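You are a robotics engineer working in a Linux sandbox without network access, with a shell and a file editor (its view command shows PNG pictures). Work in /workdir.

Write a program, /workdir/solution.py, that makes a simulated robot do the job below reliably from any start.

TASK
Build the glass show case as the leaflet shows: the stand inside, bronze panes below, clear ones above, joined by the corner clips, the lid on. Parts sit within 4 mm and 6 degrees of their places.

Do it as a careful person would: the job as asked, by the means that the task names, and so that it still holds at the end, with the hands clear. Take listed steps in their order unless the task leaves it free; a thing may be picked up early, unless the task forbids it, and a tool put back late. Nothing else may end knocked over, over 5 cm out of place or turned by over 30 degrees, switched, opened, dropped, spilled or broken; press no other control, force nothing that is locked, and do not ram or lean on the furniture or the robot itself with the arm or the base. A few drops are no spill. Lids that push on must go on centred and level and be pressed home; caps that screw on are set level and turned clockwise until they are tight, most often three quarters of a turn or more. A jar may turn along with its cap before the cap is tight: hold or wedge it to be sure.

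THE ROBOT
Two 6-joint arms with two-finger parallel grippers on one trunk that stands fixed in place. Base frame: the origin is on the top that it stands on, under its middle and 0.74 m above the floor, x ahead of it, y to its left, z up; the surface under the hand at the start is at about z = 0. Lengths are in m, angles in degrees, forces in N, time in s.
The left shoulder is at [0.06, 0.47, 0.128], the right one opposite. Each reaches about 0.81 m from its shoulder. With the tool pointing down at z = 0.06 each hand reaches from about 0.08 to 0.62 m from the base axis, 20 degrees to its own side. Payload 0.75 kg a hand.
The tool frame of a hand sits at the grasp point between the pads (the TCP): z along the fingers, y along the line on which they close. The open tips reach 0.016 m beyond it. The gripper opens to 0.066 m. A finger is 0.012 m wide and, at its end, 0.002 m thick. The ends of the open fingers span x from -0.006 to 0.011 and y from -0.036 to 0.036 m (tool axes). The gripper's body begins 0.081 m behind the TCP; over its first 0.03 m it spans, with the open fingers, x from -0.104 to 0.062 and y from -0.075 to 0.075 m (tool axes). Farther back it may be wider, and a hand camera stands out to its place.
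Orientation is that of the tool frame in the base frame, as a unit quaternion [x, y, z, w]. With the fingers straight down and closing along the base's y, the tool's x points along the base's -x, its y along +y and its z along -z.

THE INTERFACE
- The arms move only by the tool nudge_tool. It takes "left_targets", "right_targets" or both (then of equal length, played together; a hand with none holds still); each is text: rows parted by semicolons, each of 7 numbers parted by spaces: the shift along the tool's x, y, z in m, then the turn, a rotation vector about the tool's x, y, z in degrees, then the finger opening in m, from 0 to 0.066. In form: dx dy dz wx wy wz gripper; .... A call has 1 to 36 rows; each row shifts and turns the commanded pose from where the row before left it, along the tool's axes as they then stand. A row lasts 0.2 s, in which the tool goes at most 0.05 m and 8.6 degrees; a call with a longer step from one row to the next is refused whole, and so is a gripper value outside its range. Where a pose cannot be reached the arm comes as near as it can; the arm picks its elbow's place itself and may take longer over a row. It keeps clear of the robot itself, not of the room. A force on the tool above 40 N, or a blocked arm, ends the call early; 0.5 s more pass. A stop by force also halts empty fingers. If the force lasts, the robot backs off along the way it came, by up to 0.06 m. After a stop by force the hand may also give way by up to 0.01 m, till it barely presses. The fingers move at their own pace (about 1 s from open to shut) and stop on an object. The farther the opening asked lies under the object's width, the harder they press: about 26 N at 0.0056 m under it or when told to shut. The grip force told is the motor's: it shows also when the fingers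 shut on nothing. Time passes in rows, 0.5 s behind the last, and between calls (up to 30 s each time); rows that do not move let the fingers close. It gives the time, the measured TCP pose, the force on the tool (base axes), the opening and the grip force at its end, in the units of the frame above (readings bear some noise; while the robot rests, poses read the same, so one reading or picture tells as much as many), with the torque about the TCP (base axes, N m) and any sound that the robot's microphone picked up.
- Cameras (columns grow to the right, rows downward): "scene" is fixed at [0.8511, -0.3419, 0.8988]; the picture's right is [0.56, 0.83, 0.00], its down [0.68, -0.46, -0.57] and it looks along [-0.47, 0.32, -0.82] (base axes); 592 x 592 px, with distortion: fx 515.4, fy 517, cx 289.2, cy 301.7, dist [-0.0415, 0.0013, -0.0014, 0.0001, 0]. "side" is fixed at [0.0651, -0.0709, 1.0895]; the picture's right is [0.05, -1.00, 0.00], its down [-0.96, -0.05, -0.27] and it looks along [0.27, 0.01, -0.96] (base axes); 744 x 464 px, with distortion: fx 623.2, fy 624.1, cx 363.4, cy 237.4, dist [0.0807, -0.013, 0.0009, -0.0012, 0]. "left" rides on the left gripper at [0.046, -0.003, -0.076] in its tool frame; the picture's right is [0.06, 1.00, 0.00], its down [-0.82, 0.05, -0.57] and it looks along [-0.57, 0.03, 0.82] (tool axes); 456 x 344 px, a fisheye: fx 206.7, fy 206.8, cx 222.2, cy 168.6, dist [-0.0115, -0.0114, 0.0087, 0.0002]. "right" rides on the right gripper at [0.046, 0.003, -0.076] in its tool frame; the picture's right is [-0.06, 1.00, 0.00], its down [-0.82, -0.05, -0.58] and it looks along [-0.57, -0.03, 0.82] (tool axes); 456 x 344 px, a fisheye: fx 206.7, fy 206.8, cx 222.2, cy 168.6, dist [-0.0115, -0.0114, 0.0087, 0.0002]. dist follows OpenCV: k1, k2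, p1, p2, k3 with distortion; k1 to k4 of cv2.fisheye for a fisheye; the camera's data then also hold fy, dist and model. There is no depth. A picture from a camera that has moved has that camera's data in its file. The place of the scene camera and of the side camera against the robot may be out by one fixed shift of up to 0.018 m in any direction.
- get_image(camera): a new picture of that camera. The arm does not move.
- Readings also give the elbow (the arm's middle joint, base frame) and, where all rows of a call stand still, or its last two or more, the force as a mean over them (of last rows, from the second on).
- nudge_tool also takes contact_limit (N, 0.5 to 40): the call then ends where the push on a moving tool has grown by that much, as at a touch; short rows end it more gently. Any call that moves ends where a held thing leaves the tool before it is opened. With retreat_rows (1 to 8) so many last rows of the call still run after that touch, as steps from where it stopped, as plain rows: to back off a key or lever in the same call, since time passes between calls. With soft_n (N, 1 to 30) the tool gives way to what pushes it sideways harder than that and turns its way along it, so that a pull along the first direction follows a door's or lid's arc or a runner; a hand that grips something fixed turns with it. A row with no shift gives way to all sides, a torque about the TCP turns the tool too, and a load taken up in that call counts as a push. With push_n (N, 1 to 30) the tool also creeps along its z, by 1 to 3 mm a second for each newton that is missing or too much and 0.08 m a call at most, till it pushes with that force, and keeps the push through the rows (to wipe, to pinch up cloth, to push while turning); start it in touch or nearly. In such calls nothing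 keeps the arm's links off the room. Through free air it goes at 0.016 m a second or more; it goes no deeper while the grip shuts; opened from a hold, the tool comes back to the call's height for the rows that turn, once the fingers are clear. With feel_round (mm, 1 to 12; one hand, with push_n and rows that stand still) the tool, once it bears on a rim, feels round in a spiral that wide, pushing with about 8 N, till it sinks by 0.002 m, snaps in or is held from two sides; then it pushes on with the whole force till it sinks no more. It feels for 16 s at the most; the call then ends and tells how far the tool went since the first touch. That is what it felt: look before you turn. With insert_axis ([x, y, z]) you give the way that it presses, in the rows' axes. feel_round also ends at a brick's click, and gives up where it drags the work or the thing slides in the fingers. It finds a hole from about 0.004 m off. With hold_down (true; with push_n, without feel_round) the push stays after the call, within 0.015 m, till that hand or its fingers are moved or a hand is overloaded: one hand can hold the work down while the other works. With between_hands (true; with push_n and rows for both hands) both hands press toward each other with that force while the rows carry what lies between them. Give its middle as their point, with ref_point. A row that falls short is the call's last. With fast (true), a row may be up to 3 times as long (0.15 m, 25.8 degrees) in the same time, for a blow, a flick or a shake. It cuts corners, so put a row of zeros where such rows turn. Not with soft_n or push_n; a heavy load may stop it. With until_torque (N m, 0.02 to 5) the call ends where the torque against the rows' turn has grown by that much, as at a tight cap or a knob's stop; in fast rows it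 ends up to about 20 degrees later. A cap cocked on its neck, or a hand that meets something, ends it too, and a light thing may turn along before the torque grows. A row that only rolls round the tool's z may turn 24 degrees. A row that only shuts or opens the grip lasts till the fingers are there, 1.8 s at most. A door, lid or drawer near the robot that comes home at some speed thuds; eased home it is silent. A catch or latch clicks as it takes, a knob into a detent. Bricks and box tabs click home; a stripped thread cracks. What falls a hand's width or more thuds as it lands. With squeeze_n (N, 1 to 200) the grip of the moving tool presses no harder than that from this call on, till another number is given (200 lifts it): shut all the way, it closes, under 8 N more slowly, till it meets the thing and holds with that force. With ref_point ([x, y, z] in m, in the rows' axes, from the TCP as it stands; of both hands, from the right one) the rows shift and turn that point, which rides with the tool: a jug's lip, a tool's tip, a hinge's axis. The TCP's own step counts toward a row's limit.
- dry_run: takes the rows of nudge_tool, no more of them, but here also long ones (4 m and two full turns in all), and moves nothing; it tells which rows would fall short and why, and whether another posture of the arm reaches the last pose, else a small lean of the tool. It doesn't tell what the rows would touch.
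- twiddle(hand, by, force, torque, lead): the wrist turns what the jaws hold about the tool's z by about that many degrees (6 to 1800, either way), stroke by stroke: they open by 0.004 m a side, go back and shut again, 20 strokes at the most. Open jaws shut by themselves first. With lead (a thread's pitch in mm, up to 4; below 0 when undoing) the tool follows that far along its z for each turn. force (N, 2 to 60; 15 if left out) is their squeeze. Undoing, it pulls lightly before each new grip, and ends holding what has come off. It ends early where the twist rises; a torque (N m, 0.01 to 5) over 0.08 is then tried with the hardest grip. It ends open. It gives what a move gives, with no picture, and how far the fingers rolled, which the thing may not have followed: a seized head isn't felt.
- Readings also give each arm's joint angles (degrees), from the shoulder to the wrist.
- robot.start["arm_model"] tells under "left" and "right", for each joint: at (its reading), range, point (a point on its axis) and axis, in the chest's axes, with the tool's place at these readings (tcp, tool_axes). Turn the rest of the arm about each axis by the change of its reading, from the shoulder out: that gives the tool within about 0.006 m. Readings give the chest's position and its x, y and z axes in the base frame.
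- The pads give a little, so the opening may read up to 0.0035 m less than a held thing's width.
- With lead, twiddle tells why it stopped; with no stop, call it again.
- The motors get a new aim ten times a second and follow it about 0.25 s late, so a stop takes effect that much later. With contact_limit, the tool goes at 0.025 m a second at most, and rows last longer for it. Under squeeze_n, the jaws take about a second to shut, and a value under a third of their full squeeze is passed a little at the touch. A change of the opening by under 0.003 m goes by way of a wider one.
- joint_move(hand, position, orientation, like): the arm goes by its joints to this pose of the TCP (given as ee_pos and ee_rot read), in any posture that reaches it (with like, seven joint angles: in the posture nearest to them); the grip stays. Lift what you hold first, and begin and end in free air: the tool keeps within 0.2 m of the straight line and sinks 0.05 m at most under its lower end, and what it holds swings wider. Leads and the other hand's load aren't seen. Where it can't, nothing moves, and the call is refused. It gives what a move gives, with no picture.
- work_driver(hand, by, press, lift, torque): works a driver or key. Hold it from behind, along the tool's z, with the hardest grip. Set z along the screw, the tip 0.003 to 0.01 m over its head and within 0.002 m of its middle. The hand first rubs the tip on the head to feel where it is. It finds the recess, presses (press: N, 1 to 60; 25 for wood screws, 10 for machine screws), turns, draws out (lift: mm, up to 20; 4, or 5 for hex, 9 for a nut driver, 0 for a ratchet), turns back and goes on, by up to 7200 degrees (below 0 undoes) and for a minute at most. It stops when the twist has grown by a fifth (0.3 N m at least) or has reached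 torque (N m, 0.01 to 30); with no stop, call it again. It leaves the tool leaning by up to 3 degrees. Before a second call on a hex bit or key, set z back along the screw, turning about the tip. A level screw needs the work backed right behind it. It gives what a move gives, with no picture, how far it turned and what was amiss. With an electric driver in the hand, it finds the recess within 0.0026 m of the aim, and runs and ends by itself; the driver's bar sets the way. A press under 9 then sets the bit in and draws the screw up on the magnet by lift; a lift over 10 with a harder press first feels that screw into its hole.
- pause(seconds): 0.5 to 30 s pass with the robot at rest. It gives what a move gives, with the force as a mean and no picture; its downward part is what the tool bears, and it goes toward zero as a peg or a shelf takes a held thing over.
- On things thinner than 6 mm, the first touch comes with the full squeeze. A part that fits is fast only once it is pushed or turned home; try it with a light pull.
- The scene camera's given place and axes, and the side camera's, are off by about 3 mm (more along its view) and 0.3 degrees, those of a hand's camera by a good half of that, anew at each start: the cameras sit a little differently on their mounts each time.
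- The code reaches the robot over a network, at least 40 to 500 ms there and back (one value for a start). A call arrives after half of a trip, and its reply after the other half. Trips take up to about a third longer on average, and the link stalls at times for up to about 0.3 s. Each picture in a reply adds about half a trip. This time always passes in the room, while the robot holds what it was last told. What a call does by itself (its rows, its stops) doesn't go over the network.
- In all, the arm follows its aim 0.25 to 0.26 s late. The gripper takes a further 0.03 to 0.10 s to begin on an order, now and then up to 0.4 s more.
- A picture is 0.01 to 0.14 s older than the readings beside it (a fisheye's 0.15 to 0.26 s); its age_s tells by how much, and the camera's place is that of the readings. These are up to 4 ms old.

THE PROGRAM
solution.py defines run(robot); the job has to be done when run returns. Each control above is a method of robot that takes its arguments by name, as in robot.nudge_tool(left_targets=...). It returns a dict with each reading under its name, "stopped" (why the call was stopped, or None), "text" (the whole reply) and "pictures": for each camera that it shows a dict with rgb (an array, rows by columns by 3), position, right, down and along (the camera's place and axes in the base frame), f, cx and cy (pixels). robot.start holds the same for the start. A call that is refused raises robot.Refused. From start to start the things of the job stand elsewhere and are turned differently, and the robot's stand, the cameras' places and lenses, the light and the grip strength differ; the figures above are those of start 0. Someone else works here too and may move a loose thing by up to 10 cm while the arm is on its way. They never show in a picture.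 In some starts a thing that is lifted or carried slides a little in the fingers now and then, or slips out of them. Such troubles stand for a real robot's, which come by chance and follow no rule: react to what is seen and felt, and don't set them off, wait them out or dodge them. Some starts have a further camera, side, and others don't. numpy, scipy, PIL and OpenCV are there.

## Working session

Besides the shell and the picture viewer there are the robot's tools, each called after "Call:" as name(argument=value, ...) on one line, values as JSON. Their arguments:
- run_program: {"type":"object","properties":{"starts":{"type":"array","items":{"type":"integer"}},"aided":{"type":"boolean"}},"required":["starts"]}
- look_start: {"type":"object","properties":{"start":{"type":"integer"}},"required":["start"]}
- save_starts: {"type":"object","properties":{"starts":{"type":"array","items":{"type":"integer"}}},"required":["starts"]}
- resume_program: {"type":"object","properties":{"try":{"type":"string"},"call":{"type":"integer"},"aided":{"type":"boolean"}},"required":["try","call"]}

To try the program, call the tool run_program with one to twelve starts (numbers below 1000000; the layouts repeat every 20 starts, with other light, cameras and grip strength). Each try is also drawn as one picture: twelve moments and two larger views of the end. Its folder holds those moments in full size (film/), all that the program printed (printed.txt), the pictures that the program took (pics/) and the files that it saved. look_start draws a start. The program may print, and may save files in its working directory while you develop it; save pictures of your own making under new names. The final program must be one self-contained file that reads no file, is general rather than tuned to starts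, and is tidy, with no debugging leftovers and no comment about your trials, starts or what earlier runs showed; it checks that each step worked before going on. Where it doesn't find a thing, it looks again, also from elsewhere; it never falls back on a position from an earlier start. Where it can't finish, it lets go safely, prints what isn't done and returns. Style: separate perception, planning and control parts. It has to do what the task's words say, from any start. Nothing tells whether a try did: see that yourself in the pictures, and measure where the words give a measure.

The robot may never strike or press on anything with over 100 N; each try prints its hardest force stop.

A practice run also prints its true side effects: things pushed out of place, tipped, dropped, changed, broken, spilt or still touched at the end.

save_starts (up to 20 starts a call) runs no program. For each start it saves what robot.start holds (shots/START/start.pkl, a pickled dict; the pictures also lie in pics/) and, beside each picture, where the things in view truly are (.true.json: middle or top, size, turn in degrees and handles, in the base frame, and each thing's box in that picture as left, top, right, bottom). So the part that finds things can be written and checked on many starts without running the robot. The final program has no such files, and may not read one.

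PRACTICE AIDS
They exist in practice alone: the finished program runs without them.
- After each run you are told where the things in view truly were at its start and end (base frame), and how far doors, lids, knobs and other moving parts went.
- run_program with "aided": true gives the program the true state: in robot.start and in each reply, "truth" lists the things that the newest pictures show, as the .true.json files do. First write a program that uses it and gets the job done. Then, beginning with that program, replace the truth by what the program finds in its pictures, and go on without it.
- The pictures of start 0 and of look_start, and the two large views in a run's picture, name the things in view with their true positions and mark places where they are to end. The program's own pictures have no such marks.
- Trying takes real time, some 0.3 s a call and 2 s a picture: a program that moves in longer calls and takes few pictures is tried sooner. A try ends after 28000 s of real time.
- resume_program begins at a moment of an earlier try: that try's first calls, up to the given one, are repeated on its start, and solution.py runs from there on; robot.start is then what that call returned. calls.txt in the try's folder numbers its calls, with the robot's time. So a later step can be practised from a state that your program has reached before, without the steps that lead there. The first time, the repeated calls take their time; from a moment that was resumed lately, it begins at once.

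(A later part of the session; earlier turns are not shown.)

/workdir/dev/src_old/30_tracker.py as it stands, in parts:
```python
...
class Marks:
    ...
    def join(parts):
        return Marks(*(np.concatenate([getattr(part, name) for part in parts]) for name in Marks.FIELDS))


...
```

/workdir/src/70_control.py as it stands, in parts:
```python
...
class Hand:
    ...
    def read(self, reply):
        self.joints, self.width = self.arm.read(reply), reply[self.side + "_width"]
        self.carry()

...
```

```bash
cd /workdir; cat src/30_tracker.py
```

```text
# ======================================================================================
# Perception: pictures, and fitting edge models to them
# ======================================================================================

WHITE, GREY, TAN, GREEN, BROWN, BRASS, AMBER, AQUA = np.array(
    [(0.08, 0.06), (0.17, 0.07), (0.44, 0.18), (0.01, 0.45), (0.45, -0.05), (1.1, 0.75), (0.9, 0.12), (-0.2, 0.8)])
TINT_AXES = np.array([(1, -1.25), (0, 2.5), (-1, -1.25)], np.float32)


def tints(colours):
    """How warm and how green colours are, whatever the light and shade."""
    return np.log(colours + 10) @ TINT_AXES


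def white_balance(picture):
    """The gains on red, green and blue that give a camera's tan board and green table their usual tints."""
    colours = cv2.blur(np.asarray(picture["rgb"])[..., :3].astype(np.float32), (3, 3))[::2, ::2].reshape(-1, 3)
    found, edges = tints(colours[colours.max(1) < 240]), np.arange(-0.255, 0.26, 0.01)
    tan, green = (cv2.GaussianBlur(np.histogram2d(*(found - tint).T, [edges, edges])[0], (0, 0), 2.5) for tint in (TAN, GREEN))
    casts = corners(edges[:-1] + 0.005, edges[:-1] + 0.005)
    scores = np.log(tan + 0.2).ravel() + np.log(green + 0.2).ravel() - ((casts / (0.2, 0.1)) ** 2).sum(1) / 2
    return np.exp(-casts[scores.argmax()] @ np.linalg.pinv(TINT_AXES)).astype(np.float32)


def cue(tint=WHITE, leaving=0.0, brighter=0.0, anyhow=0.0):
    """What marks an edge on the way outward: the colour leaves a tint, gets brighter, or changes anyhow."""
    return np.r_[tint, leaving, brighter, anyhow]


ANY, BRIGHTER = cue(anyhow=1), cue(brighter=1)


class View:
    """One picture, with its lens, the camera's pose in the case frame and what blocks its sight."""

    def __init__(self, picture, gains=None):
        self.gains = white_balance(picture) if gains is None else gains
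        self.rgb = (np.asarray(picture["rgb"])[..., :3] + np.float32(10)) * self.gains - 10
        self.smooth = cv2.GaussianBlur(self.rgb, (0, 0), 0.6)
        self.size = np.array(self.rgb.shape[1::-1])
        self.focal = np.array([picture["f"], picture.get("fy", picture["f"])], float)
        self.centre = np.array([picture["cx"], picture["cy"]], float)
        self.dist = np.r_[np.asarray(picture.get("dist", []), float), np.zeros(5)]
        self.fisheye = picture.get("model") == "fisheye"
        left, _, right = np.linalg.svd(np.array([picture["right"], picture["down"], picture["along"]], float).T)
        self.read_pose = frame(left @ right, picture["position"])
        self.pose, self.spread, self.located = self.read_pose, None, False
        self.hand = self.blockers = None

    def project(self, points, pose=None):
        pose = self.pose if pose is None else pose
        local = (points - pose[:3, 3]) @ pose[:3, :3]
        k = self.dist
        if self.fisheye:
            radius = np.hypot(local[..., 0], local[..., 1]) + 1e-12
            angle = np.arctan2(radius, local[..., 2])
            a2 = np.minimum(angle ** 2, 1.5)
            bent = angle * (1 + a2 * (k[0] + a2 * (k[1] + a2 * (k[2] + a2 * k[3]))))
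            flat = local[..., :2] * (bent / radius)[..., None]
        else:
            x, y = np.moveaxis(local[..., :2] / np.maximum(local[..., 2:], 1e-3), -1, 0)
            r2 = np.minimum(x * x + y * y, 1.5)
            gain = 1 + r2 * (k[0] + r2 * (k[1] + r2 * k[4]))
            flat = np.stack([x * gain + 2 * k[2] * x * y + k[3] * (r2 + 2 * x * x),
                             y * gain + 2 * k[3] * x * y + k[2] * (r2 + 2 * y * y)], -1)
        return flat * self.focal + self.centre

    def rays(self, pixels):
        """Unit lines of sight through pixels, in the case frame."""
        flat = (np.asarray(pixels, float) - self.centre) / self.focal
        bent = np.linalg.norm(flat, axis=-1) + 1e-12
        k, true = self.dist, bent
        for _ in range(5):
            a2 = np.minimum(true ** 2, 1.5)
            higher = k[2] + a2 * k[3] if self.fisheye else k[4]
            true = bent / (1 + a2 * (k[0] + a2 * (k[1] + a2 * higher)))
        angle = true if self.fisheye else np.arctan(true)
        local = np.concatenate([flat * (np.sin(angle) / bent)[..., None], np.cos(angle)[..., None]], -1)
        return local @ self.pose[:3, :3].T

    def inside(self, pixels, margin=4):
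        good = ((pixels >= margin) & (pixels <= self.size - 1 - margin)).all(-1)
        if self.fisheye:
            good &= np.linalg.norm(pixels - self.centre, axis=-1) < 0.49 * self.size[0] - margin
        return good

    def sees(self, points, hiders=None, pose=None):
        """Which points are in the picture and hidden neither by the robot nor by the hiders."""
        pose = self.pose if pose is None else pose
        good = self.inside(self.project(points, pose))
        if self.blockers is not None:
            good[good] = ~self.blockers.hides(np.zeros(3), apply(inverse(pose), points[good]), 1.2 * MM)
        if hiders is not None:
            good[good] = ~hiders.hides(pose[:3, 3], points[good], -0.35 * MM)
        return good

    def doubt(self, spread, distance):
        """By how many pixels things at that distance may be off, for a spread of the camera's pose."""
        return self.focal[0] * np.sqrt((spread[:3] ** 2).sum() / distance ** 2 + (spread[3:] ** 2).sum())

    def eye(self, camera, pose, spacing=3.5):
        return Eye(apply(inverse(pose), camera[:3, 3]), spacing / self.focal[0])

    def information(self, camera, shape, pose, hiders):
        """How well a picture from that camera pose would fix a shape's pose, along the shape's own axes."""
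        eye = self.eye(camera, pose, 7)
        marks = shape.marks(eye)
        marks = marks[self.sees(apply(pose, marks.points), hiders, camera)]
        sight = marks.points - eye.point
        across = unit(np.cross(marks.tangents, sight)) * self.focal[0] / np.linalg.norm(sight, axis=1, keepdims=True)
        rows = np.einsum("ni,nij->nj", across, swing(marks.points))
        return 0.4 * (rows.T * marks.weights) @ rows

    def colours(self, pixels, image=None):
        image = self.smooth if image is None else image
        flat = np.asarray(pixels, np.float32).reshape(-1, 2)
        count = len(flat)
        grid = np.zeros((count // 1000 + 1, 1000, 2), np.float32)
        grid.reshape(-1, 2)[:count] = flat
        values = cv2.remap(image, grid, None, cv2.INTER_LINEAR, borderMode=cv2.BORDER_REPLICATE)
        return values.reshape(-1, *image.shape[2:])[:count].reshape(*np.shape(pixels)[:-1], *image.shape[2:])


class Marks:
    """Points on a shape's edges, each with the change of colour expected on crossing it outward."""

    def __init__(self, points, tangents, outward, contrast, weights):
        count = len(points)
        self.points, self.tangents, self.outward = (np.broadcast_to(v, (count, 3)) for v in (points, tangents, outward))
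        self.contrast, self.weights = np.broadcast_to(contrast, (count, len(ANY))), np.broadcast_to(weights, count)

    def fields(self):
        return self.points, self.tangents, self.outward, self.contrast, self.weights

    def __getitem__(self, chosen):
        return Marks(*(field[chosen] for field in self.fields()))

    def __add__(self, other):
        return Marks(*map(np.concatenate, zip(self.fields(), other.fields())))


class Eye:
    """A camera's place in a shape's frame; it lays marks on edges, evenly spread as it sees them."""

    def __init__(self, point, spacing):
        self.point, self.spacing = point, spacing

    def lines(self, ends, outward=EZ, contrast=ANY, weights=1.0):
        ends = np.reshape(ends, (-1, 2, 3))
        sight = ends - self.point
        swept = np.arccos(np.clip(unit(sight).prod(1).sum(1), -1, 1))
        counts = np.rint(swept / self.spacing).astype(int)
        line = np.repeat(np.arange(len(ends)), counts)
        angle = (np.arange(len(line)) - (np.cumsum(counts) - counts)[line] + 0.5) / counts[line] * swept[line]
        shares = np.linalg.norm(sight, axis=2)[line, ::-1] * np.sin(np.c_[swept[line] - angle, angle])
        marks = Marks(ends[:, 0], unit(ends[:, 1] - ends[:, 0]), outward, contrast, weights)[line]
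        marks.points = np.einsum("ne,nei->ni", shares, ends[line]) / shares.sum(1, keepdims=True)
        return marks

    def circle(self, radius, height, contrast=ANY, weight=1.0):
        count = 2 * np.pi * radius / np.linalg.norm(self.point - height * EZ) / self.spacing
        points = ring(radius, height, int(np.clip(count, 8, 80)))
        outward = unit(points * (1, 1, 0))
        return Marks(points, np.cross(EZ, outward), outward, contrast, weight)

    def outline(self, marks, body, creases=0.0):
        """Those of the marks that have the body on one side only; with a weight for creases, also those seen on its surface."""
        sight = marks.points - self.point
        across = unit(np.cross(marks.tangents, sight))
        one, other = (body.hides(self.point, self.point + 3 * (sight + side * 0.45 * MM * across)) for side in (1, -1))
        marks.outward = across * np.where(one, -1, 1)[:, None]
        if not creases:
            return marks[one != other]
        inner = marks[one & other & ~body.hides(self.point, marks.points, -0.35 * MM)]
        return marks[one != other] + Marks(inner.points, inner.tangents, inner.outward, ANY, creases)


class Probe:
    """The edges found in a picture across one shape's marks."""

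    PEAKS = 4

    def __init__(self, view, shape, camera, pose, swell, hiders, reach):
        self.view = view
        marks = shape.marks(view.eye(camera, pose))
        marks = marks[view.sees(apply(pose, marks.points), hiders, camera)]
        self.points, self.weights = marks.points, marks.weights
        self.pixels, along, out = (view.project(apply(pose, marks.points + 0.1 * MM * step), camera)
                                   for step in (0, marks.tangents, marks.outward))
        along = unit(along - self.pixels)
        normals = along[:, ::-1] * (1, -1)
        self.normals = normals * np.where(((out - self.pixels) * normals).sum(1) < 0, -1, 1)[:, None]
        self.pixels = self.pixels + swell * self.normals
        self.offsets, self.strengths = self.find_edges(along, marks.contrast, reach)

    def find_edges(self, along, contrast, reach):
        steps = np.arange(-reach - 2, reach + 3)
        line = self.pixels[:, None] + steps[:, None] * self.normals[:, None]
        profile = sum(self.view.colours(line + side * along[:, None]) for side in (-1.3, 0, 1.3)) / 3
        strangeness = np.linalg.norm(tints(profile) - contrast[:, None, :2], axis=-1)
        slope = (profile[:, 2:] - profile[:, :-2]) / 2
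        light = np.exp(np.log((profile[:, 2:] + profile[:, :-2]) / 2 + 10).mean(-1))
        by_tint = (strangeness[:, 2:] - strangeness[:, :-2]) / 2 * light ** 2 / maximum_filter1d(light, 7)
        changes = np.stack([by_tint, slope.mean(-1), np.sqrt((slope ** 2).mean(-1))], -1)
        response = (changes * contrast[:, None, 2:]).sum(-1) * self.view.inside(line[:, 1:-1], 2)
        before, middle, after = response[:, :-2], response[:, 1:-1], response[:, 2:]
        level = np.where((middle > before) & (middle >= after) & (middle > 0), middle / (light[:, 1:-1] + 20), 0)
        places = steps[2:-2] + (before - after) / np.minimum(before - 2 * middle + after, -1e-6) / 2
        best = np.argsort(-level, axis=1)[:, :self.PEAKS + reach // 8]
        level = np.take_along_axis(level, best, 1)
        return np.clip(np.take_along_axis(places, best, 1), -99, 99), level ** 2 / (level ** 2 + 0.045 ** 2)

    def travel(self, camera, pose, swell):
        """How far the marks move across their edges when camera and shape take these poses."""
        return ((self.view.project(apply(pose, self.points), camera) - self.pixels) * self.normals).sum(1) + swell


Sighting = collections.namedtuple("Sighting", "view shape camera pose swell", defaults=(np.eye(4), 0))


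class Fit:
    """Finds the parameters x (a priori standard normal) for which shapes lie on the edges in pictures.

    layout(x) lists sightings: a shape in a view, the poses of camera and shape, and by how many pixels blur swells
    the shape. hiders(x) is the body that may hide marks.
    """

    CLUTTER = 0.15
    TRUST = 0.3

    def __init__(self, layout, size, hiders, reaches=(8, 3), tries=1500):
        self.x = np.zeros(size)
        for index, reach in enumerate(reaches):
            body = hiders(self.x)
            self.probes = [Probe(*sighting, body, reach) for sighting in layout(self.x)]
            self.offsets, self.strengths, self.weights = (
                np.concatenate([getattr(probe, name) for probe in self.probes])
                for name in ("offsets", "strengths", "weights"))
            self.slopes = np.stack([
                np.concatenate([probe.travel(*sighting[2:]) for probe, sighting in zip(self.probes, layout(self.x + step))]) / 0.01
                for step in 0.01 * np.eye(size)], 1)
            widths = [w for w in (8.0, 4.0, 2.5) if w < reach / 3] + [1.5, 1.1, 0.8, 0.7, 0.7]
            seeds = self.seeds(tries, reach, widths[0]) if index == 0 and tries else np.zeros((1, size))
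            step = self.climb(seeds, widths)
            self.misses = self.offsets - (self.slopes @ step)[:, None]
            self.x = self.x + step
        self.covariance = np.linalg.inv(self.information + np.eye(size))

    def seeds(self, tries, reach, width):
        """The most promising of many steps drawn from the prior."""
        grid = np.arange(-reach - 4, reach + 5)
        table = (self.strengths[..., None] * np.exp(-0.5 * ((self.offsets[..., None] - grid) / width) ** 2)).sum(1)
        table = (self.weights[:, None] * np.log(self.CLUTTER + np.minimum(table, 1))).astype(np.float32)
        random = np.random.default_rng(0)
        steps = random.normal(size=(tries, len(self.x))) * random.uniform(0.3, 1.4, (tries, 1))
        steps[0] = 0
        some = slice(None, None, len(table) // 400 + 1)
        cells = np.clip(np.rint(steps @ self.slopes[some].T).astype(int) - grid[0], 0, len(grid) - 1)
        scores = table[some][np.arange(cells.shape[1]), cells].sum(1)
        return steps[np.r_[0, np.argsort(-scores)[:11]]]

    def climb(self, steps, widths):
        """Improves each step while narrowing what counts as a hit; gives the best one."""
        for width in np.repeat(widths, 2):
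            misses = self.offsets - (steps @ self.slopes.T)[..., None]
            hits = self.strengths * np.exp(-0.5 * (misses / width) ** 2)
            total = hits.sum(-1)
            scores = self.TRUST * np.log(self.CLUTTER + np.minimum(total, 1)) @ self.weights
            scores -= 0.5 * ((self.x + steps) ** 2).sum(1)
            share = self.TRUST * self.weights / (self.CLUTTER + total) / width ** 2
            information = (self.slopes.T * (share * total)[:, None]) @ self.slopes
            pull = (share * (hits * misses).sum(-1)) @ self.slopes - self.x - steps
            steps = steps + np.linalg.solve(information + np.eye(len(self.x)), pull[..., None])[..., 0]
        best = scores.argmax()
        self.information, self.score = information[best], scores[best]
        return steps[best]

    def support(self, chosen=None):
        """The share of the chosen probes' marks that lie on an edge, and the number of these marks."""
        ends = np.cumsum([len(probe.points) for probe in self.probes])
        owner = np.searchsorted(ends, np.arange(ends[-1]), side="right")
        taken = self.weights * (1 if chosen is None else np.isin(owner, chosen))
        hit = (self.strengths * np.exp(-0.5 * (self.misses / 0.9) ** 2)).max(1, initial=0)
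        return (taken @ hit) / (taken.sum() + 1e-9), taken.sum()
```

```bash
cd /workdir; cp -r src dev/src_v7; cat > dev/unused.py <<'E'
import ast,re,glob,collections
s=''.join(open(f).read() for f in sorted(glob.glob('/workdir/src/*.py')))
t=ast.parse(s)
defs=collections.Counter(); uses=collections.Counter()
for n in ast.walk(t):
    if isinstance(n,(ast.FunctionDef,ast.ClassDef)): defs[n.name]+=1
    elif isinstance(n,ast.Name): (defs if isinstance(n.ctx,ast.Store) else uses)[n.id]+=1
    elif isinstance(n,ast.Attribute): (defs if isinstance(n.ctx,ast.Store) else uses)[n.attr]+=1
    elif isinstance(n,ast.alias): defs[n.asname or n.name]+=1
    elif isinstance(n,ast.arg): defs[n.arg]+=1
print('unused',[d for d in defs if not uses[d] and not d.startswith('_')])
for f in ast.walk(t):
    if isinstance(f,ast.FunctionDef):
        st={n.id for n in ast.walk(f) if isinstance(n,ast.Name) and isinstance(n.ctx,ast.Store)}|{a.arg for a in f.args.args}
        ld={n.id for n in ast.walk(f) if isinstance(n,ast.Name) and isinstance(n.ctx,ast.Load)}
        u=[x for x in st-ld if x not in('_','self')]
        if u: print(f.name,u)
print('max line',max(map(len,s.splitlines())),'over130',sum(len(l)>132 for l in s.splitlines()),'lines',s.count('\n'))
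print('triple blanks',[s[:m.start()].count('\n') for m in re.finditer(r'\n\n\n\n',s)])
E
python3 dev/unused.py; for f in src/*.py; do echo "$f $(tail -c 30 $f | od -c | tail -3 | head -2 | tr -d ' ' | tr -d '\n' | tail -c 20)"; done; cat dev/hooks.py | head -60; cat dev/ed.py
```

```text
unused []
entry ['attempt']
entry ['attempt']
max line 141 over130 5 lines 2362
triple blanks [1141]
src/10_geometry.py 0020h,count)])\n\n\n
src/20_robot.py 00020e)@gain.T\n\n\n
src/30_tracker.py 020taken.sum()\n\n\n
src/40_shapes.py 00020inrange(4)]\n\n
src/50_world.py 00020])*sigmas\n\n\n
src/55_search.py 0000020upport+0.16\n
src/60_planning.py 0020ay:way[0])\n\n\n
src/65_choices.py 000020.part,NO_WAY\n
src/70_control.py 00020im]*rows)\n\n\n
src/80_job.py 0000020eisbuilt.")\n
import pickle, io, time, traceback, sys, base64, zlib
np.set_printoptions(precision=2, suppress=True, linewidth=200)
U6 = mm_deg(1, 1, 1, 1, 1, 1)
class _P(pickle.Pickler):
    def persistent_id(s, o):
        if isinstance(o, type) and globals().get(o.__name__) is o: return ('g', o.__name__)
        if isinstance(o, Shape): return ('g', [k for k in ('STAND', 'BRONZE', 'CLIP', 'CLEAR', 'LID') if globals()[k] is o][0])
        if o is globals().get('ROBOT', 0): return ('g', 'ROBOT')
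        if isinstance(o, np.ndarray) and o.ndim == 3 and o.size > 100000: return ('none',)
class _U(pickle.Unpickler):
    def persistent_load(s, p): return globals()[p[1]] if p[0] == 'g' else None
def freeze(o):
    f = io.BytesIO(); _P(f, 4).dump(o); return zlib.compress(f.getvalue(), 1)
def thaw(b): return _U(io.BytesIO(zlib.decompress(b))).load()
def wrap(cls, name, before=None, after=None):
    old = getattr(cls, name)
    def new(s, *a, **k):
        if before: before(s, *a)
        r = old(s, *a, **k)
        if after: after(s, r, *a)
        return r
    setattr(cls, name, new)
def sub(f,a,b,n=1):
    import glob
    f=glob.glob('/workdir/src/%s*'%f)[0] if f.isdigit() else f
    s=open(f).read(); assert a in s,(f,a); open(f,'w').write(s.replace(a,b) if n==0 else s.replace(a,b,n))
def between(f,a,b,new):
    import glob
    f=glob.glob('/workdir/src/%s*'%f)[0] if f.isdigit() else f
    s=open(f).read();i=s.index(a);j=len(s) if b is None else s.index(b,i);open(f,'w').write(s[:i]+new+s[j:])
```

```bash
cd /workdir; cat runs/021_start361/printed.txt; grep -v "moved\|judged\|meas " runs/021_start361/trace.txt | head -60 | cut -c1-200
```

```text
Setback: the stand is not where it was.
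Setback: there is no way to move the stand.
Setback: there is no way to move the stand.
Setback: there is no way to move the stand.
Setback: there is no way to move the stand.
The show case is built.
calls 565 real 2537 in calls 1556
22 EXPLORED lid 52.1 -373.6 15.6 | stand 126.4 428.2 14.1 | clip 91.3 452.5 23.7 | clip 70.7 286.5 31.3 | clip -14.5 301.2 31.2 | clip -83.8 394.1 30.8
22 recover
22 FETCH stand left from 126.4 428.2 14.1 rest 1 lean 23 t 173
24   unlocated left
24 TROUBLE the stand is not where it was
24 recover
25 search
33 TROUBLE there is no way to move the stand
33 recover
33 search
41 TROUBLE there is no way to move the stand
41 recover
41 search
55 TROUBLE there is no way to move the stand
55 recover
55 search
91   unlocated left
99 TROUBLE there is no way to move the stand
99 recover
99 search
125 FETCH stand left from 121.7 422.0 27.4 rest 1 lean 17 t 904
131   unlocated left
131    hold -1.5 0.1 -4.3 1.3 -11.5 -2.0
131 DELIVER left to 107.9 551.7 14.9 regrip cost 1.8 lean 1
133   unlocated left
133    hold -1.6 -1.1 -5.2 1.0 -14.0 -0.9
138 let_go
140 FETCH stand left from 105.8 551.6 14.9 rest 1 lean 38 t 952
142   unlocated left
146   unlocated left
146    hold 0.4 -0.3 -0.9 0.9 -0.5 -0.4
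146 DELIVER left to 0.0 0.0 27.0 final cost 0.7 lean 45
146 insert
148   watcher at -57.6 -140.4 214.2
150    hold 0.7 -0.6 -1.7 1.1 0.3 -0.1
150   survey keys -4.0 0.8 40.8 | -3.8 0.9 42.5 | -3.8 1.0 43.9 | -4.1 0.9 42.2 rot 0.8 7.2 -0.7 seat 0.0 0.0 0.0 0.0 0.0 0.0 w 42.4
153    lined -0.5 -0.7 0.1 | -0.5 -0.7 -0.1 rot -0.7 -0.1 -0.1
155    hold 0.8 -0.5 -1.7 1.7 0.6 0.1
155   survey keys -0.6 -0.2 22.4 | -0.4 -0.1 23.7 | -0.5 -0.0 25.0 | -0.6 -0.1 23.7 rot -0.1 6.3 -0.5 seat 0.0 0.0 0.0 0.0 0.0 0.0 w 42.4
156    lined 0.4 0.5 0.3 | 0.4 0.5 0.2 rot -0.3 -0.3 0.1
157    stroked, above aim by -0.7 at -1.2 0.7 40.9
161    hold 0.8 -0.6 -1.7 2.1 0.7 0.5
161   survey keys -0.4 0.0 0.2 | -0.3 0.1 0.2 | -0.4 0.2 0.3 | -0.5 0.1 0.3 rot -0.2 0.2 -0.4 seat 0.0 0.0 0.0 0.0 0.0 0.0 w 42.4
161   ENTERED
161 true_up
161 let_go
165 CHECKED stand -0.3 -0.2 -0.2 0.1 0.9 -0.4
165 FETCH bronze pane right from 5.0 175.0 15.0 rest - lean 30 t 1050
173 DELIVER right to -0.0 -61.0 27.3 final cost 1.1 lean 30
173 insert
175   watcher at 59.0 140.6 216.8
177    hold -0.8 0.6 -1.7 0.2 -0.1 -0.1
177   survey keys -4.4 -1.2 49.1 | -4.7 -0.6 41.1 rot -0.8 4.3 0.4 seat 0.0 0.0 0.0 0.0 0.0 0.0 w 4.0
179    lined 0.3 0.1 -0.1 | 0.3 -0.3 0.1 rot 0.9 -0.1 -0.2
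181    hold -1.3 0.7 -2.5 0.2 -0.1 -0.0
181   survey keys -2.5 1.6 30.9 | -2.8 2.0 23.7 rot 0.2 3.8 0.2 seat 0.0 0.0 0.0 0.0 0.0 0.0 w 4.0
181    lined 0.1 -0.2 -0.2 | 0.1 -0.5 -0.1 rot 0.9 -0.0 -0.2
182    stroked, above aim by 5.8 at -2.7 -59.1 47.6
183   FAILED
186    hold -1.0 0.5 -2.6 0.7 0.2 0.1
```

```bash
cd /workdir; sed -n 1,400p runs/021_start361/trace.txt | grep -v "moved" | awk '$1>=22 && $1<=126' | cut -c1-170 | head -70; python3 dev/tr.py 21:361 stand 0 140 | cut -c1-600; cat dev/pic.py dev/tr.py
```

```text
22    meas lid sup 0.58 n 543 d 1.9 -1.4 0.6 0.4 -0.0 -3.5
22    judged lid 0.64 52.1 -373.6 15.6
22    meas lid sup 0.58 n 541 d -1.0 3.0 0.6 0.0 -0.4 6.5
22    judged lid 0.64 52.1 -373.6 15.6
22    meas stand sup 0.48 n 201 d 0.8 1.6 -0.3 0.1 -0.4 -0.0
22    judged stand 0.51 126.4 428.2 14.1
22    meas stand sup 0.25 n 221 d 0.4 1.5 2.7 5.7 -0.1 -0.7
22    judged stand 0.26 132.7 500.1 14.9
22    meas stand sup 0.19 n 201 d 4.9 0.9 -0.0 0.1 0.0 0.0
22    judged stand 0.18 120.8 456.7 68.0
22    meas stand sup 0.22 n 192 d 0.0 0.4 -1.7 1.6 -0.0 -0.2
22    judged stand 0.20 108.7 498.6 14.7
22    meas stand sup 0.16 n 235 d 0.1 -0.4 -0.1 0.0 -0.1 0.0
22    judged stand 0.15 125.8 455.4 -0.1
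22    meas clip sup 0.60 n 255 d -0.3 -0.1 0.5 -0.4 1.1 -0.0
22    judged clip 0.68 79.9 450.3 23.7
22    meas clip sup 0.41 n 277 d -0.5 -1.2 -0.3 0.4 -0.3 9.6
22    judged clip 0.50 81.3 469.8 15.2
22    meas clip sup 0.42 n 229 d -1.6 0.7 -0.4 -12.1 -12.2 0.1
22    judged clip 0.51 78.5 461.1 21.3
22    meas clip sup 0.79 n 247 d -1.2 -0.1 -2.6 0.1 -8.9 -0.2
22    judged clip 0.85 91.3 452.5 23.7
22    meas clip sup 0.65 n 253 d -0.4 -0.1 -0.3 -0.1 -9.1 -0.6
22    judged clip 0.72 76.6 461.8 23.7
22    meas clip sup 0.43 n 262 d -0.1 -1.0 -0.0 0.2 -0.3 -2.7
22    judged clip 0.51 72.2 454.0 15.5
22    meas clip sup 0.58 n 332 d 0.5 1.2 0.8 0.2 -0.2 -0.7
22    judged clip 0.66 70.7 286.5 31.3
22    meas clip sup 0.29 n 289 d 0.1 2.6 0.4 -0.1 -0.0 -3.7
22    judged clip 0.37 82.4 286.3 30.9
22    meas clip sup 0.41 n 286 d 0.9 -0.4 -1.1 0.1 0.7 0.0
22    judged clip 0.48 79.2 286.2 39.0
22    meas clip sup 0.37 n 362 d 1.8 1.0 1.1 -0.1 -1.6 -0.0
22    judged clip 0.45 79.2 286.1 21.7
22    meas clip sup 0.37 n 291 d 0.2 -0.3 1.4 0.1 0.6 -0.1
22    judged clip 0.44 70.4 294.5 38.9
22    meas clip sup 0.33 n 274 d -1.0 0.2 0.6 -0.0 -1.5 0.0
22    judged clip 0.41 80.4 299.8 38.4
22    meas clip sup 0.57 n 273 d 1.1 -1.0 0.7 0.1 -0.1 4.9
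22    judged clip 0.64 -14.5 301.2 31.2
22    meas clip sup 0.25 n 296 d 1.7 0.5 0.1 0.1 -0.0 -5.2
22    judged clip 0.32 -26.8 308.0 30.6
22    meas clip sup 0.36 n 258 d 1.5 -0.6 -1.0 -0.0 -2.3 -0.2
22    judged clip 0.42 -20.1 306.3 39.2
22    meas clip sup 0.26 n 269 d 2.2 -0.2 -0.8 0.1 3.9 0.0
22    judged clip 0.33 -20.8 308.6 38.8
22    meas clip sup 0.30 n 267 d 1.7 -0.0 -0.2 0.3 -5.0 0.1
22    judged clip 0.37 -23.1 303.2 38.6
22    meas clip sup 0.34 n 261 d 0.9 -0.5 6.8 -0.2 14.0 0.0
22    judged clip 0.39 -20.5 295.0 39.1
22    meas clip sup 0.50 n 125 d 2.1 -1.3 0.3 0.0 -0.1 1.1
22    judged clip 0.54 -83.8 394.1 30.8
22    meas clip sup 0.37 n 114 d -3.5 -1.1 -0.1 0.0 -0.0 -2.5
22    judged clip 0.41 -75.2 379.5 30.4
22    meas clip sup 0.36 n 120 d 2.8 -0.3 -0.4 -0.0 7.1 -0.1
22    judged clip 0.40 -76.0 395.8 38.9
22    meas clip sup 0.26 n 120 d -3.2 -0.2 2.5 0.0 -2.2 -0.0
22    judged clip 0.30 -72.8 379.9 38.8
22    meas clip sup 0.33 n 123 d -1.4 -0.2 -2.1 -0.1 2.1 0.1
22    judged clip 0.37 -82.6 386.7 38.8
22    meas clip sup 0.31 n 125 d 1.7 -0.2 5.0 0.1 6.6 -0.1
22    judged clip 0.34 -67.8 390.6 38.8
22 EXPLORED lid 52.1 -373.6 15.6 | stand 126.4 428.2 14.1 | clip 91.3 452.5 23.7 | clip 70.7 286.5 31.3 | clip -14.5 301.2 31.2 | clip -83.8 394.1 30.8
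22 recover
22 FETCH stand left from 126.4 428.2 14.1 rest 1 lean 23 t 173
24   unlocated left
24    meas stand sup 0.37 n 97 d -0.2 0.5 -1.5 -0.1 0.0 0.0
24    judged stand 0.36 125.9 426.6 14.1
24 TROUBLE the stand is not where it was
24 recover
0 (127, 460, 19) -172.0 83 ; 129 (126, 460, 19) -172.0 83 ; 130 (125, 460, 52) -172.0 83 ; 132 (138, 539, 52) 78.0 81 ; 133 (139, 539, 52) 78.0 81 ; 134 (138, 539, 39) 77.0 84 ; 135 (138, 540, 32) 77.0 84 ; 136 (137, 540, 26) 77.0 84 ; 137 (137, 540, 22) 77.0 84 ; 138 (137, 540, 19) 77.0 84 ; 139 (135, 538, 19) 79.0 83 ; 
# usage: pic.py run:start:call ... [s=scale] [c=cols] -> v/a.png (white-balanced pictures)
exec(open('dev/lib.py').read())
ims=[];opt=dict(a.split('=') for a in sys.argv[1:] if '=' in a);cache={}
for a in sys.argv[1:]:
    if '=' in a: continue
    r,s,cs=a.split(':');d='runs/%03d_start%s'%(int(r),s)
    if d not in cache: cache={d:load(d)}
    L=cache[d]
    for c in cs.split(','):
        c=int(c);cam=L[c][1]['camera'];v=View(L[c][2]['pictures'][cam],white_balance(L[0][2]['pictures'][cam]))
        im=show(v,None,float(opt.get('s',1.4)),float(opt.get('g',1)));cv2.putText(im,f'{s}:{c}',(4,16),0,.55,(255,255,0),1);ims.append(im)
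save('v/a.png',ims,int(opt.get('c',2)))
# usage: tr.py run:start name a b : truth of things with that name over calls a..b, when it changes
exec(open('dev/lib.py').read())
L=load(sys.argv[1]);pl=np.array([t for l in L for t in (l[2].get('truth') or []) if t['name']=='case plinth'][0]['centre'])*(1,1,0);seen=[]
for i,l in enumerate(L):
    for t in l[2].get('truth') or []:
        k=(tuple(((np.array(t['centre'])-pl)/MM).round().astype(int).tolist()),t['yaw'],t['tilt'])
        if sys.argv[2] in t['name'] and k not in seen:
            seen.append(k)
            if int(sys.argv[3])<=i<=int(sys.argv[4]): print(i,*k,end=' ; ')
print()
```

```bash
cd /workdir; awk '$1>=25 && $1<=131' runs/021_start361/trace.txt | grep -v "moved\|meas " | cut -c1-120 | head -70; python3 dev/pic.py 21:361:24,27,29,31,33,127 s=1 c=3
```

```text
25 search
33    judged stand 0.55 125.2 425.7 15.5
33    judged stand 0.27 131.0 495.8 14.7
33    judged stand 0.17 73.5 445.1 15.1
33    judged stand 0.18 139.2 498.4 15.4
33    judged stand 0.15 116.7 449.5 68.0
33    judged stand 0.11 126.4 449.2 -0.5
33 TROUBLE there is no way to move the stand
33 recover
33 search
41    judged stand 0.56 125.1 426.1 15.0
41    judged stand 0.23 135.8 492.6 15.0
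41    judged stand 0.21 73.2 446.2 15.3
41    judged stand 0.14 95.8 457.0 68.1
41    judged stand 0.11 86.8 457.3 -0.2
41 TROUBLE there is no way to move the stand
41 recover
41 search
49    judged stand 0.49 125.2 425.9 14.7
49    judged stand 0.29 137.3 499.5 14.9
49    judged stand 0.13 134.4 496.7 14.8
49    judged stand 0.18 84.9 449.5 15.1
49    judged stand 0.20 68.0 445.8 15.0
49    judged stand 0.17 125.6 452.5 67.5
49    judged stand 0.50 125.5 426.5 13.8
49    judged stand 0.29 137.3 499.6 14.9
49    judged stand 0.20 82.8 453.6 15.1
49    judged stand 0.15 137.7 497.9 15.3
49    judged stand 0.16 139.3 498.2 15.4
55    judged stand 0.57 124.7 425.3 16.0
55    judged stand 0.29 139.4 496.7 15.0
55    judged stand 0.19 70.5 445.0 15.1
55    judged stand 0.14 95.2 459.4 67.9
55    judged stand 0.15 96.4 453.7 -0.2
55 TROUBLE there is no way to move the stand
55 recover
55 search
63    judged stand 0.50 125.1 426.0 14.6
63    judged stand 0.27 132.0 497.4 14.6
63    judged stand 0.13 132.1 497.0 14.9
63    judged stand 0.16 74.9 444.7 15.3
63    judged stand 0.19 69.2 443.4 15.1
63    judged stand 0.15 135.6 434.1 15.2
63    judged stand 0.50 125.1 426.0 14.6
63    judged stand 0.25 131.5 498.3 14.3
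63    judged stand 0.22 121.9 497.3 13.8
63    judged stand 0.13 136.5 496.4 15.1
63    judged stand 0.14 89.4 443.7 14.8
69    judged stand 0.54 122.9 424.8 16.3
69    judged stand 0.29 127.2 496.1 14.7
69    judged stand 0.19 71.5 447.7 15.2
69    judged stand 0.13 96.7 461.3 67.9
69    judged stand 0.11 88.9 463.0 -0.1
69    judged stand 0.53 123.3 425.2 15.4
69    judged stand 0.29 127.2 496.0 14.7
69    judged stand 0.17 68.3 447.6 15.2
69    judged stand 0.18 126.2 487.9 14.8
69    judged stand 0.12 94.3 458.3 67.8
75    judged stand 0.54 125.3 425.7 16.5
75    judged stand 0.30 131.0 495.2 15.2
75    judged stand 0.12 133.0 494.6 14.8
75    judged stand 0.18 66.4 454.8 15.0
75    judged stand 0.12 75.2 443.8 15.0
75    judged stand 0.19 137.5 435.1 15.9
75    judged stand 0.53 125.1 425.9 15.2
75    judged stand 0.30 131.2 493.8 15.3
75    judged stand 0.12 135.6 496.0 15.1
75    judged stand 0.19 66.6 455.3 15.0
75    judged stand 0.19 65.2 459.6 14.8
75    judged stand 0.13 80.8 446.2 14.8
```

View /workdir/v/a.png

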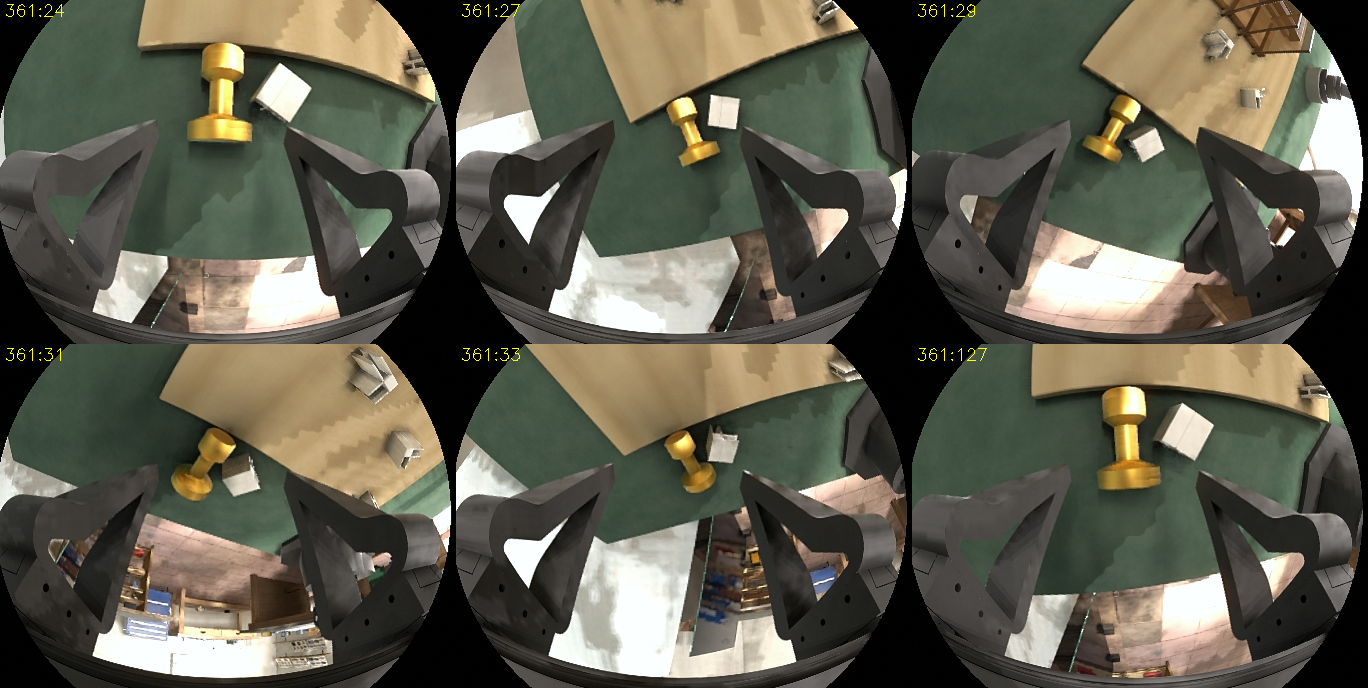

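```bash
cd /workdir; cat dev/lib.py; cat dev/meas.py; cat dev/logger.py
```

```text
import os; os.environ["OMP_NUM_THREADS"]="1"; os.environ["OPENBLAS_NUM_THREADS"]="1"
import glob,pickle,time,sys
for f in sorted(glob.glob('/workdir/src/*.py')): exec(compile(open(f).read(),f,'exec'))
exec(open('/workdir/dev/hooks.py').read())
def save(name,imgs,cols=2):
    h=max(i.shape[0] for i in imgs);w=max(i.shape[1] for i in imgs);rows=(len(imgs)+cols-1)//cols
    W=np.zeros((rows*h,cols*w,3),np.uint8)
    for k,i in enumerate(imgs): W[k//cols*h:k//cols*h+i.shape[0],k%cols*w:k%cols*w+i.shape[1]]=i
    cv2.imwrite(name,W[...,::-1])
def show(view,fit=None,scale=2,gamma=.7,crop=None,pts=None):
    img=cv2.resize((255*(view.rgb.clip(0,255)/255)**gamma).astype(np.uint8),None,fx=scale,fy=scale,interpolation=cv2.INTER_CUBIC)
    def dot(u,col):
        u=(u+.5)*scale-.5
        if np.abs(u).max()<5000: cv2.circle(img,(int(u[0]*16),int(u[1]*16)),14 if scale>1.5 else 9,col,-1,cv2.LINE_AA,4)
    if fit is not None:
        k=0
        for p in fit.probes:
            n=len(p.points)
            if p.view is view:
                mv=(fit.offsets-fit.misses)[k:k+n,0]; hit=(fit.strengths*np.exp(-.5*(fit.misses/.9)**2))[k:k+n].max(1,initial=0)
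                for u,h in zip(p.pixels+mv[:,None]*p.normals,hit): dot(u,(0,80,255) if h>.4 else (255,0,0))
            k+=n
    if pts is not None:
        for u in view.project(pts): dot(u,(255,0,255))
    if crop is not None:
        x0,y0,x1,y1=[int(c*scale) for c in crop]; img=img[max(y0,0):y1,max(x0,0):x1]
    return img
def tool_of(r,h): return frame(Rotation.from_quat(r[h+'_ee_rot']).as_matrix(),r[h+'_ee_pos'])

def load(run):
    run=rundir(run)
    L=pickle.load(open(run+'/log.pkl','rb'))
    for n,k,r,t in L:
        for p in (r.get('pictures') or {}).values(): p['rgb']=cv2.imdecode(p['rgb'],-1)
    return L
def rectify(v,T,us,vs,step,grid,gamma=.5):
    a,b=np.meshgrid(np.arange(*us,step),np.arange(*vs,step));u=v.project(apply(T,np.stack([a,b,a*0],-1)*MM))
    im=(255*(v.colours(u,v.rgb).clip(0,255)/255)**gamma*v.inside(u,0)[...,None]).astype(np.uint8)
    for g in range(-2000,2000,grid):
        if us[0]<=g<us[1]: c=int((g-us[0])/step);im[::4,c]=(255,0,0);cv2.putText(im,str(g),(c+1,10),0,.35,(255,0,0))
        if vs[0]<=g<vs[1]: c=int((g-vs[0])/step);im[c,::4]=(255,0,0);cv2.putText(im,str(g),(0,c-1),0,.35,(255,0,0))
    return im

import json
def rundir(run):
    if isinstance(run,str) and ':' in run: return '/workdir/runs/%03d_start%s'%(int(run.split(':')[0]),run.split(':')[1])
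    return sorted(glob.glob('/workdir/runs/%03d_*'%run))[0] if not isinstance(run,str) else run
def snaps(run): return pickle.load(open(rundir(run)+'/snaps.pkl','rb'))
class Replay:
    def __init__(s,L,i=0): s.L,s.i,s.start=L,i,L[0][2]
    def get_image(s,camera):
        s.i+=1;assert s.L[s.i][0]=='get_image',s.L[s.i][0];return s.L[s.i][2]
def refill(v,L):
    c=L[v.index][1]['camera'];w=View(L[v.index][2]['pictures'][c],v.gains if hasattr(v,'gains') else white_balance(start_of(3)['pictures'][c]));v.rgb,v.smooth=w.rgb,w.smooth;return v
FITS=[]
wrap(Fit,'__init__',None,lambda s,*a:(FITS.append(s),FITS.__delitem__(slice(0,-20))))
def start_of(n): return pickle.load(open(f'/workdir/shots/{n}/start.pkl','rb'))
def truth_of(n): return [t for f in glob.glob(f'/workdir/shots/{n}/pics/*.true.json') for t in json.load(open(f))['things']]
# usage: meas.py run [idx ...]  : redo measure calls; compare with truth; draw those listed
exec(open('dev/lib.py').read())
run=sys.argv[1];want=[int(a) for a in sys.argv[2:] if a.isdigit()];L=load(run);ims=[]
TR={'stand':'display stand','clip':'corner clip','lid':'case lid'}
CEN={'stand':(0,0,.034),'clip':(.009,.009,0),'lid':(0,0,.0215)}
pl=[t for l in L for t in (l[2].get('truth') or []) if t['name']=='case plinth']
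for tag,i,b in snaps(run):
    if tag!='measure' or (want and i not in want): continue
    ROBOT=Replay(L,i);S,views,guesses,*rest=thaw(b)
    for v in views: refill(v,L)
    guesses={p:(g[0],np.diag(p.shape.slack) if p.shape is BRONZE and p.holder is None else g[1]) for p,g in guesses.items()}
    r=S.measure(views,guesses,*rest);o=[]
    for p,f in r.items():
        c=apply(f.pose,CEN.get(p.shape.name,(0,0,.0545)));s='%s %.2f/%d'%(p.shape.name,f.support,f.count)
        T=[t for v in views for t in (L[v.index][2].get('truth') or []) if t['name']==TR.get(p.shape.name,p.shape.name)]
        if T:
            t=min(T,key=lambda t:np.linalg.norm(np.array(t['centre'])-(*pl[0]['centre'][:2],0)-c))
            s+=' err %s tilt %.1f/%d'%(((c-t['centre']+(*pl[0]['centre'][:2],0))/MM).round(1),np.degrees(np.arccos(abs(f.pose[2,2]))),t['tilt'])
        o.append(s)
    print(i,' | '.join(o))
    if want:
        for v in views:
            if 'z' in sys.argv:
                u=v.project(list(r.values())[0].pose[None,:3,3])[0];u=np.clip(u,(75,57),(381,287));ims.append(show(v,FITS[-1],6,crop=(u[0]-75,u[1]-57,u[0]+75,u[1]+57)))
            else: ims.append(show(v,FITS[-1],2))
if ims: save('v/a.png',ims,2)
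def _pack(r):
    r = dict(r)
    if r.get('pictures'):
        r['pictures'] = {c: dict(p, rgb=cv2.imencode('.png', np.asarray(p['rgb']))[1]) for c, p in r['pictures'].items()}
    return r
class Logged:
    def __init__(s, robot):
        s._r = robot; s.start = robot.start; s.Refused = robot.Refused; s.log = [('start', {}, _pack(robot.start), 0)]; s.truth = robot.start.get('truth') or []
        s.snaps = []; s.lines = []; s.t0 = time.time()
    def __getattr__(s, name):
        def call(**kw):
            t = time.time(); r = getattr(s._r, name)(**kw); s.log.append((name, kw, _pack(r), time.time() - t))
            if r.get('truth'): s.truth = r['truth']
            return r
        return call
    def save(s):
        pickle.dump(s.log, open('log.pkl', 'wb')); pickle.dump(s.snaps, open('snaps.pkl', 'wb')); open('trace.txt', 'w').write('\n'.join(s.lines) + '\n')
def say(*a, loud=False):
    line = '%d ' % (len(ROBOT.log) - 1) + ' '.join(str(x) for x in a); ROBOT.lines.append(line)
    if loud: print(line)
def snap(tag, *o): ROBOT.snaps.append((tag, len(ROBOT.log) - 1, freeze(o)))
def r1(v): return ' '.join('%.1f' % x for x in np.ravel(v))
def _looked(s, v, hand):
    v.index = len(ROBOT.log) - 1
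    if not v.located: say('  unlocated', hand.side)
def _measured(s, r, views, guesses, *a):
    for p, f in r.items():
        ref = guesses[p][0]
        say('   meas', p.shape.name, 'sup %.2f n %d' % (f.support, f.count), 'd', r1(motion_of(inverse(ref) @ f.pose) / U6))
def _surveyed(s, seat, hand, place):
    p = hand.part
    say('  survey keys', ' | '.join(r1(k) for k in (apply(inverse(seat) @ p.pose, p.shape.keys) - p.shape.keys) / MM), 'rot', r1(motion_of(inverse(seat) @ p.pose)[3:] / DEG), 'seat', r1(offset(place, seat) / U6), 'w %.1f' % (hand.width / MM))
def _fetch(s, part, hand, grip):
    tool = part.pose @ grip.tool
    say('FETCH', part.shape.name, hand.side, 'from', r1(part.pose[:3, 3] / MM), 'rest', part.rest() if part.shape.rests else '-', 'lean %.0f' % np.degrees(np.arccos(-tool[2, 2].clip(-1, 1))), 't %.0f' % (time.time() - ROBOT.t0))
def _deliver(s, part, t):
    say('DELIVER', t.hand.side, 'to', r1(t.goal[:3, 3] / MM), 'final' if t.final else 'regrip', 'cost %.1f' % t.cost, 'lean %.0f' % np.degrees(np.arccos(-(t.goal @ t.grip.tool)[2, 2].clip(-1, 1))))
def _held(s, r, hand, *a):
    say('   hold', r1(motion_of(shift(*-PAD) @ hand.hold @ hand.grip.tool @ shift(*PAD)) / U6))
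wrap(Builder, 'deliver', _deliver)
wrap(Builder, 'measure_held', None, _held)
wrap(Search, 'judge', None, lambda s, r, *a: say('   judged', s.shape.name, '%.2f' % r[0], r1(r[1][:3, 3] / MM)))
wrap(Builder, 'check', None, lambda s, r, p: say('CHECKED', p.shape.name, r1(offset(p.place, p.pose) / U6)))
wrap(Builder, 'explore', None, lambda s, r: say('EXPLORED', ' | '.join(p.shape.name + ' ' + r1(p.pose[:3, 3] / MM) for p in s.world.parts[8:])))
wrap(Sight, 'look', lambda s, *a: snap('look', s, *a), _looked)
wrap(Sight, 'measure', lambda s, *a: snap('measure', s, *a), _measured)
wrap(Builder, 'survey', None, _surveyed)
wrap(Builder, 'fetch', _fetch)
for _n in ('advance', 'insert', 'let_go', 'pass_over', 'true_up', 'recover', 'search', 'finish'): wrap(Builder, _n, (lambda n: lambda s, *a: (snap(n, s, *a), say(n) if n != 'advance' else 0))(_n))
def _lined(s, r, tool, pts, tol):
    g = s.nearest(tool, pts); st = np.where(np.arange(6) == 1, g, s.joints)
    say('   lined', ' | '.join(r1(m) for m in s.misses(tool, pts, st)[:2] / MM), 'rot', r1(offset(s.model.tool(st), tool)[3:] / DEG))
wrap(Hand, 'line_up', None, _lined)
wrap(Hand, 'play', None, lambda s, r, path, free: say('   moved', s.side[0], len(path), 'off', r1(offset(s.model.tool(path[-1]), s.tool()) / U6), '' if free else 'contact'))
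wrap(Hand, 'stroke', None, lambda s, r, h, p: say('   stroked, above aim by %.1f' % ((apply(s.tool(), p)[2] - h) / MM), 'at', r1(apply(s.tool(), p) / MM)))
wrap(Builder, 'enter', lambda s, *a: snap('enter', s, *a), lambda s, r, *a: say('  ENTERED' if r else '  FAILED'))
wrap(Builder, 'watch', None, lambda s, r, h, pose, *a: say('  watcher at', r1((s.other(h).model.camera(s.other(h).joints)[:3, 3] - pose[:3, 3]) / MM)))
_ti = Trouble.__init__
def _tinit(s, *a):
    _ti(s, *a)
    if 'ROBOT' in globals(): say('TROUBLE', *a)
Trouble.__init__ = _tinit
_run = run
def run(robot):
    global ROBOT
    ROBOT = r = Logged(robot); t = time.time()
    try: _run(r)
    except Exception: traceback.print_exc(file=sys.stdout, limit=-4)
    finally:
        r.save(); print('calls', len(r.log) - 1, 'real %.0f in calls %.0f' % (time.time() - t, sum(l[3] for l in r.log)))
```

```bash
cd /workdir; python3 dev/meas.py 21:361 24 127 z
```

```text
24 stand 0.37/97 err [-1.1  0.3 -0.5] tilt 82.5/83
127 stand 0.55/89 err [-1.  -2.1  2.3] tilt 84.1/83
```

View /workdir/v/a.png

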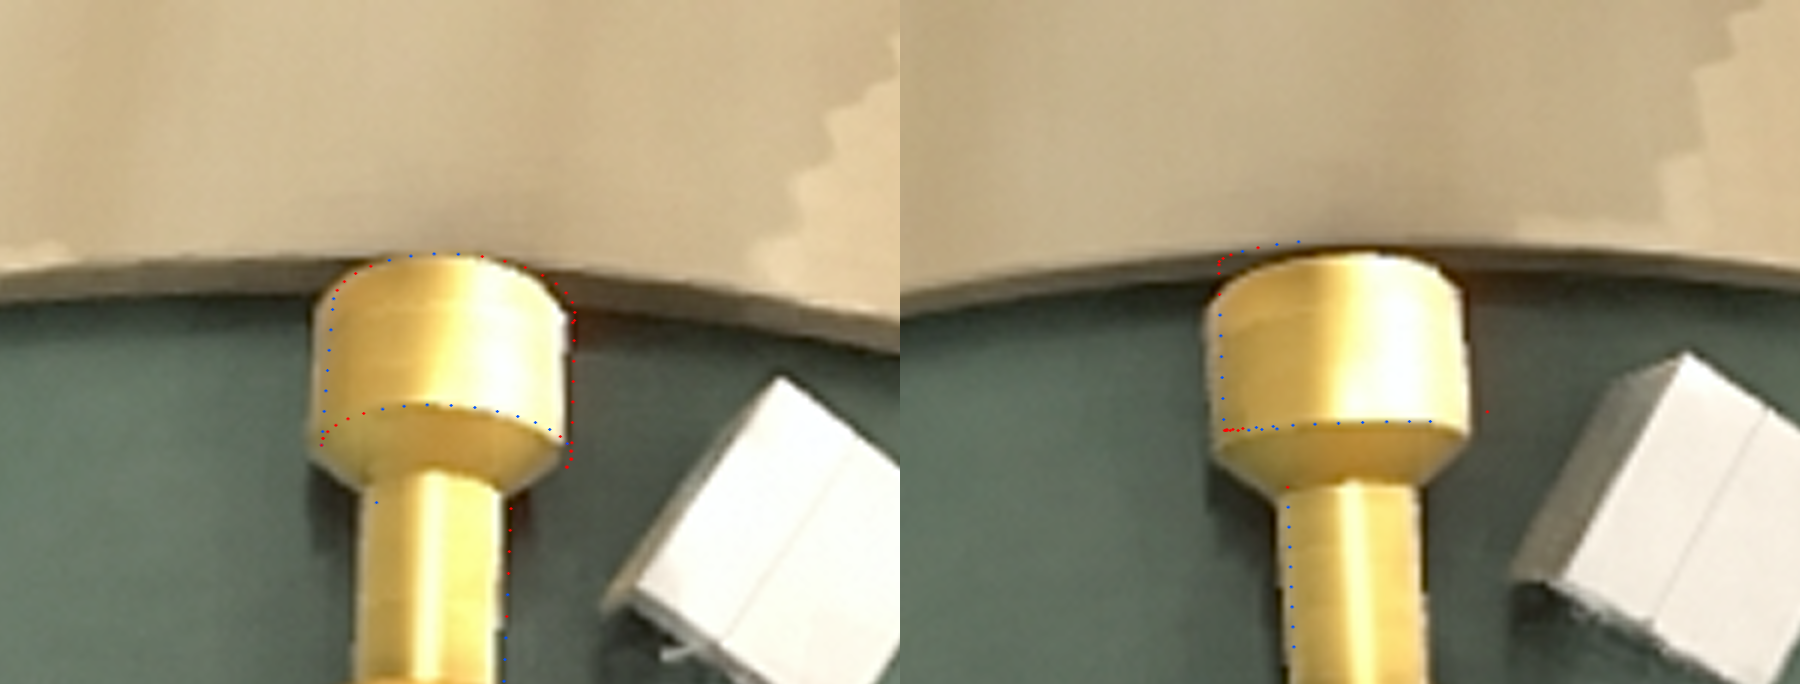

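```bash
cd /workdir; sed -n 398,434p runs/021_start368/calls.txt | grep get_image | cut -d' ' -f1 | tr '\n' ','; python3 dev/pic.py 21:368:400,402,404,406,408,410 s=1.2 c=3
```

```text
400,402,404,406,408,410,412,415,417,419,423,425,427,429,431,433,
```

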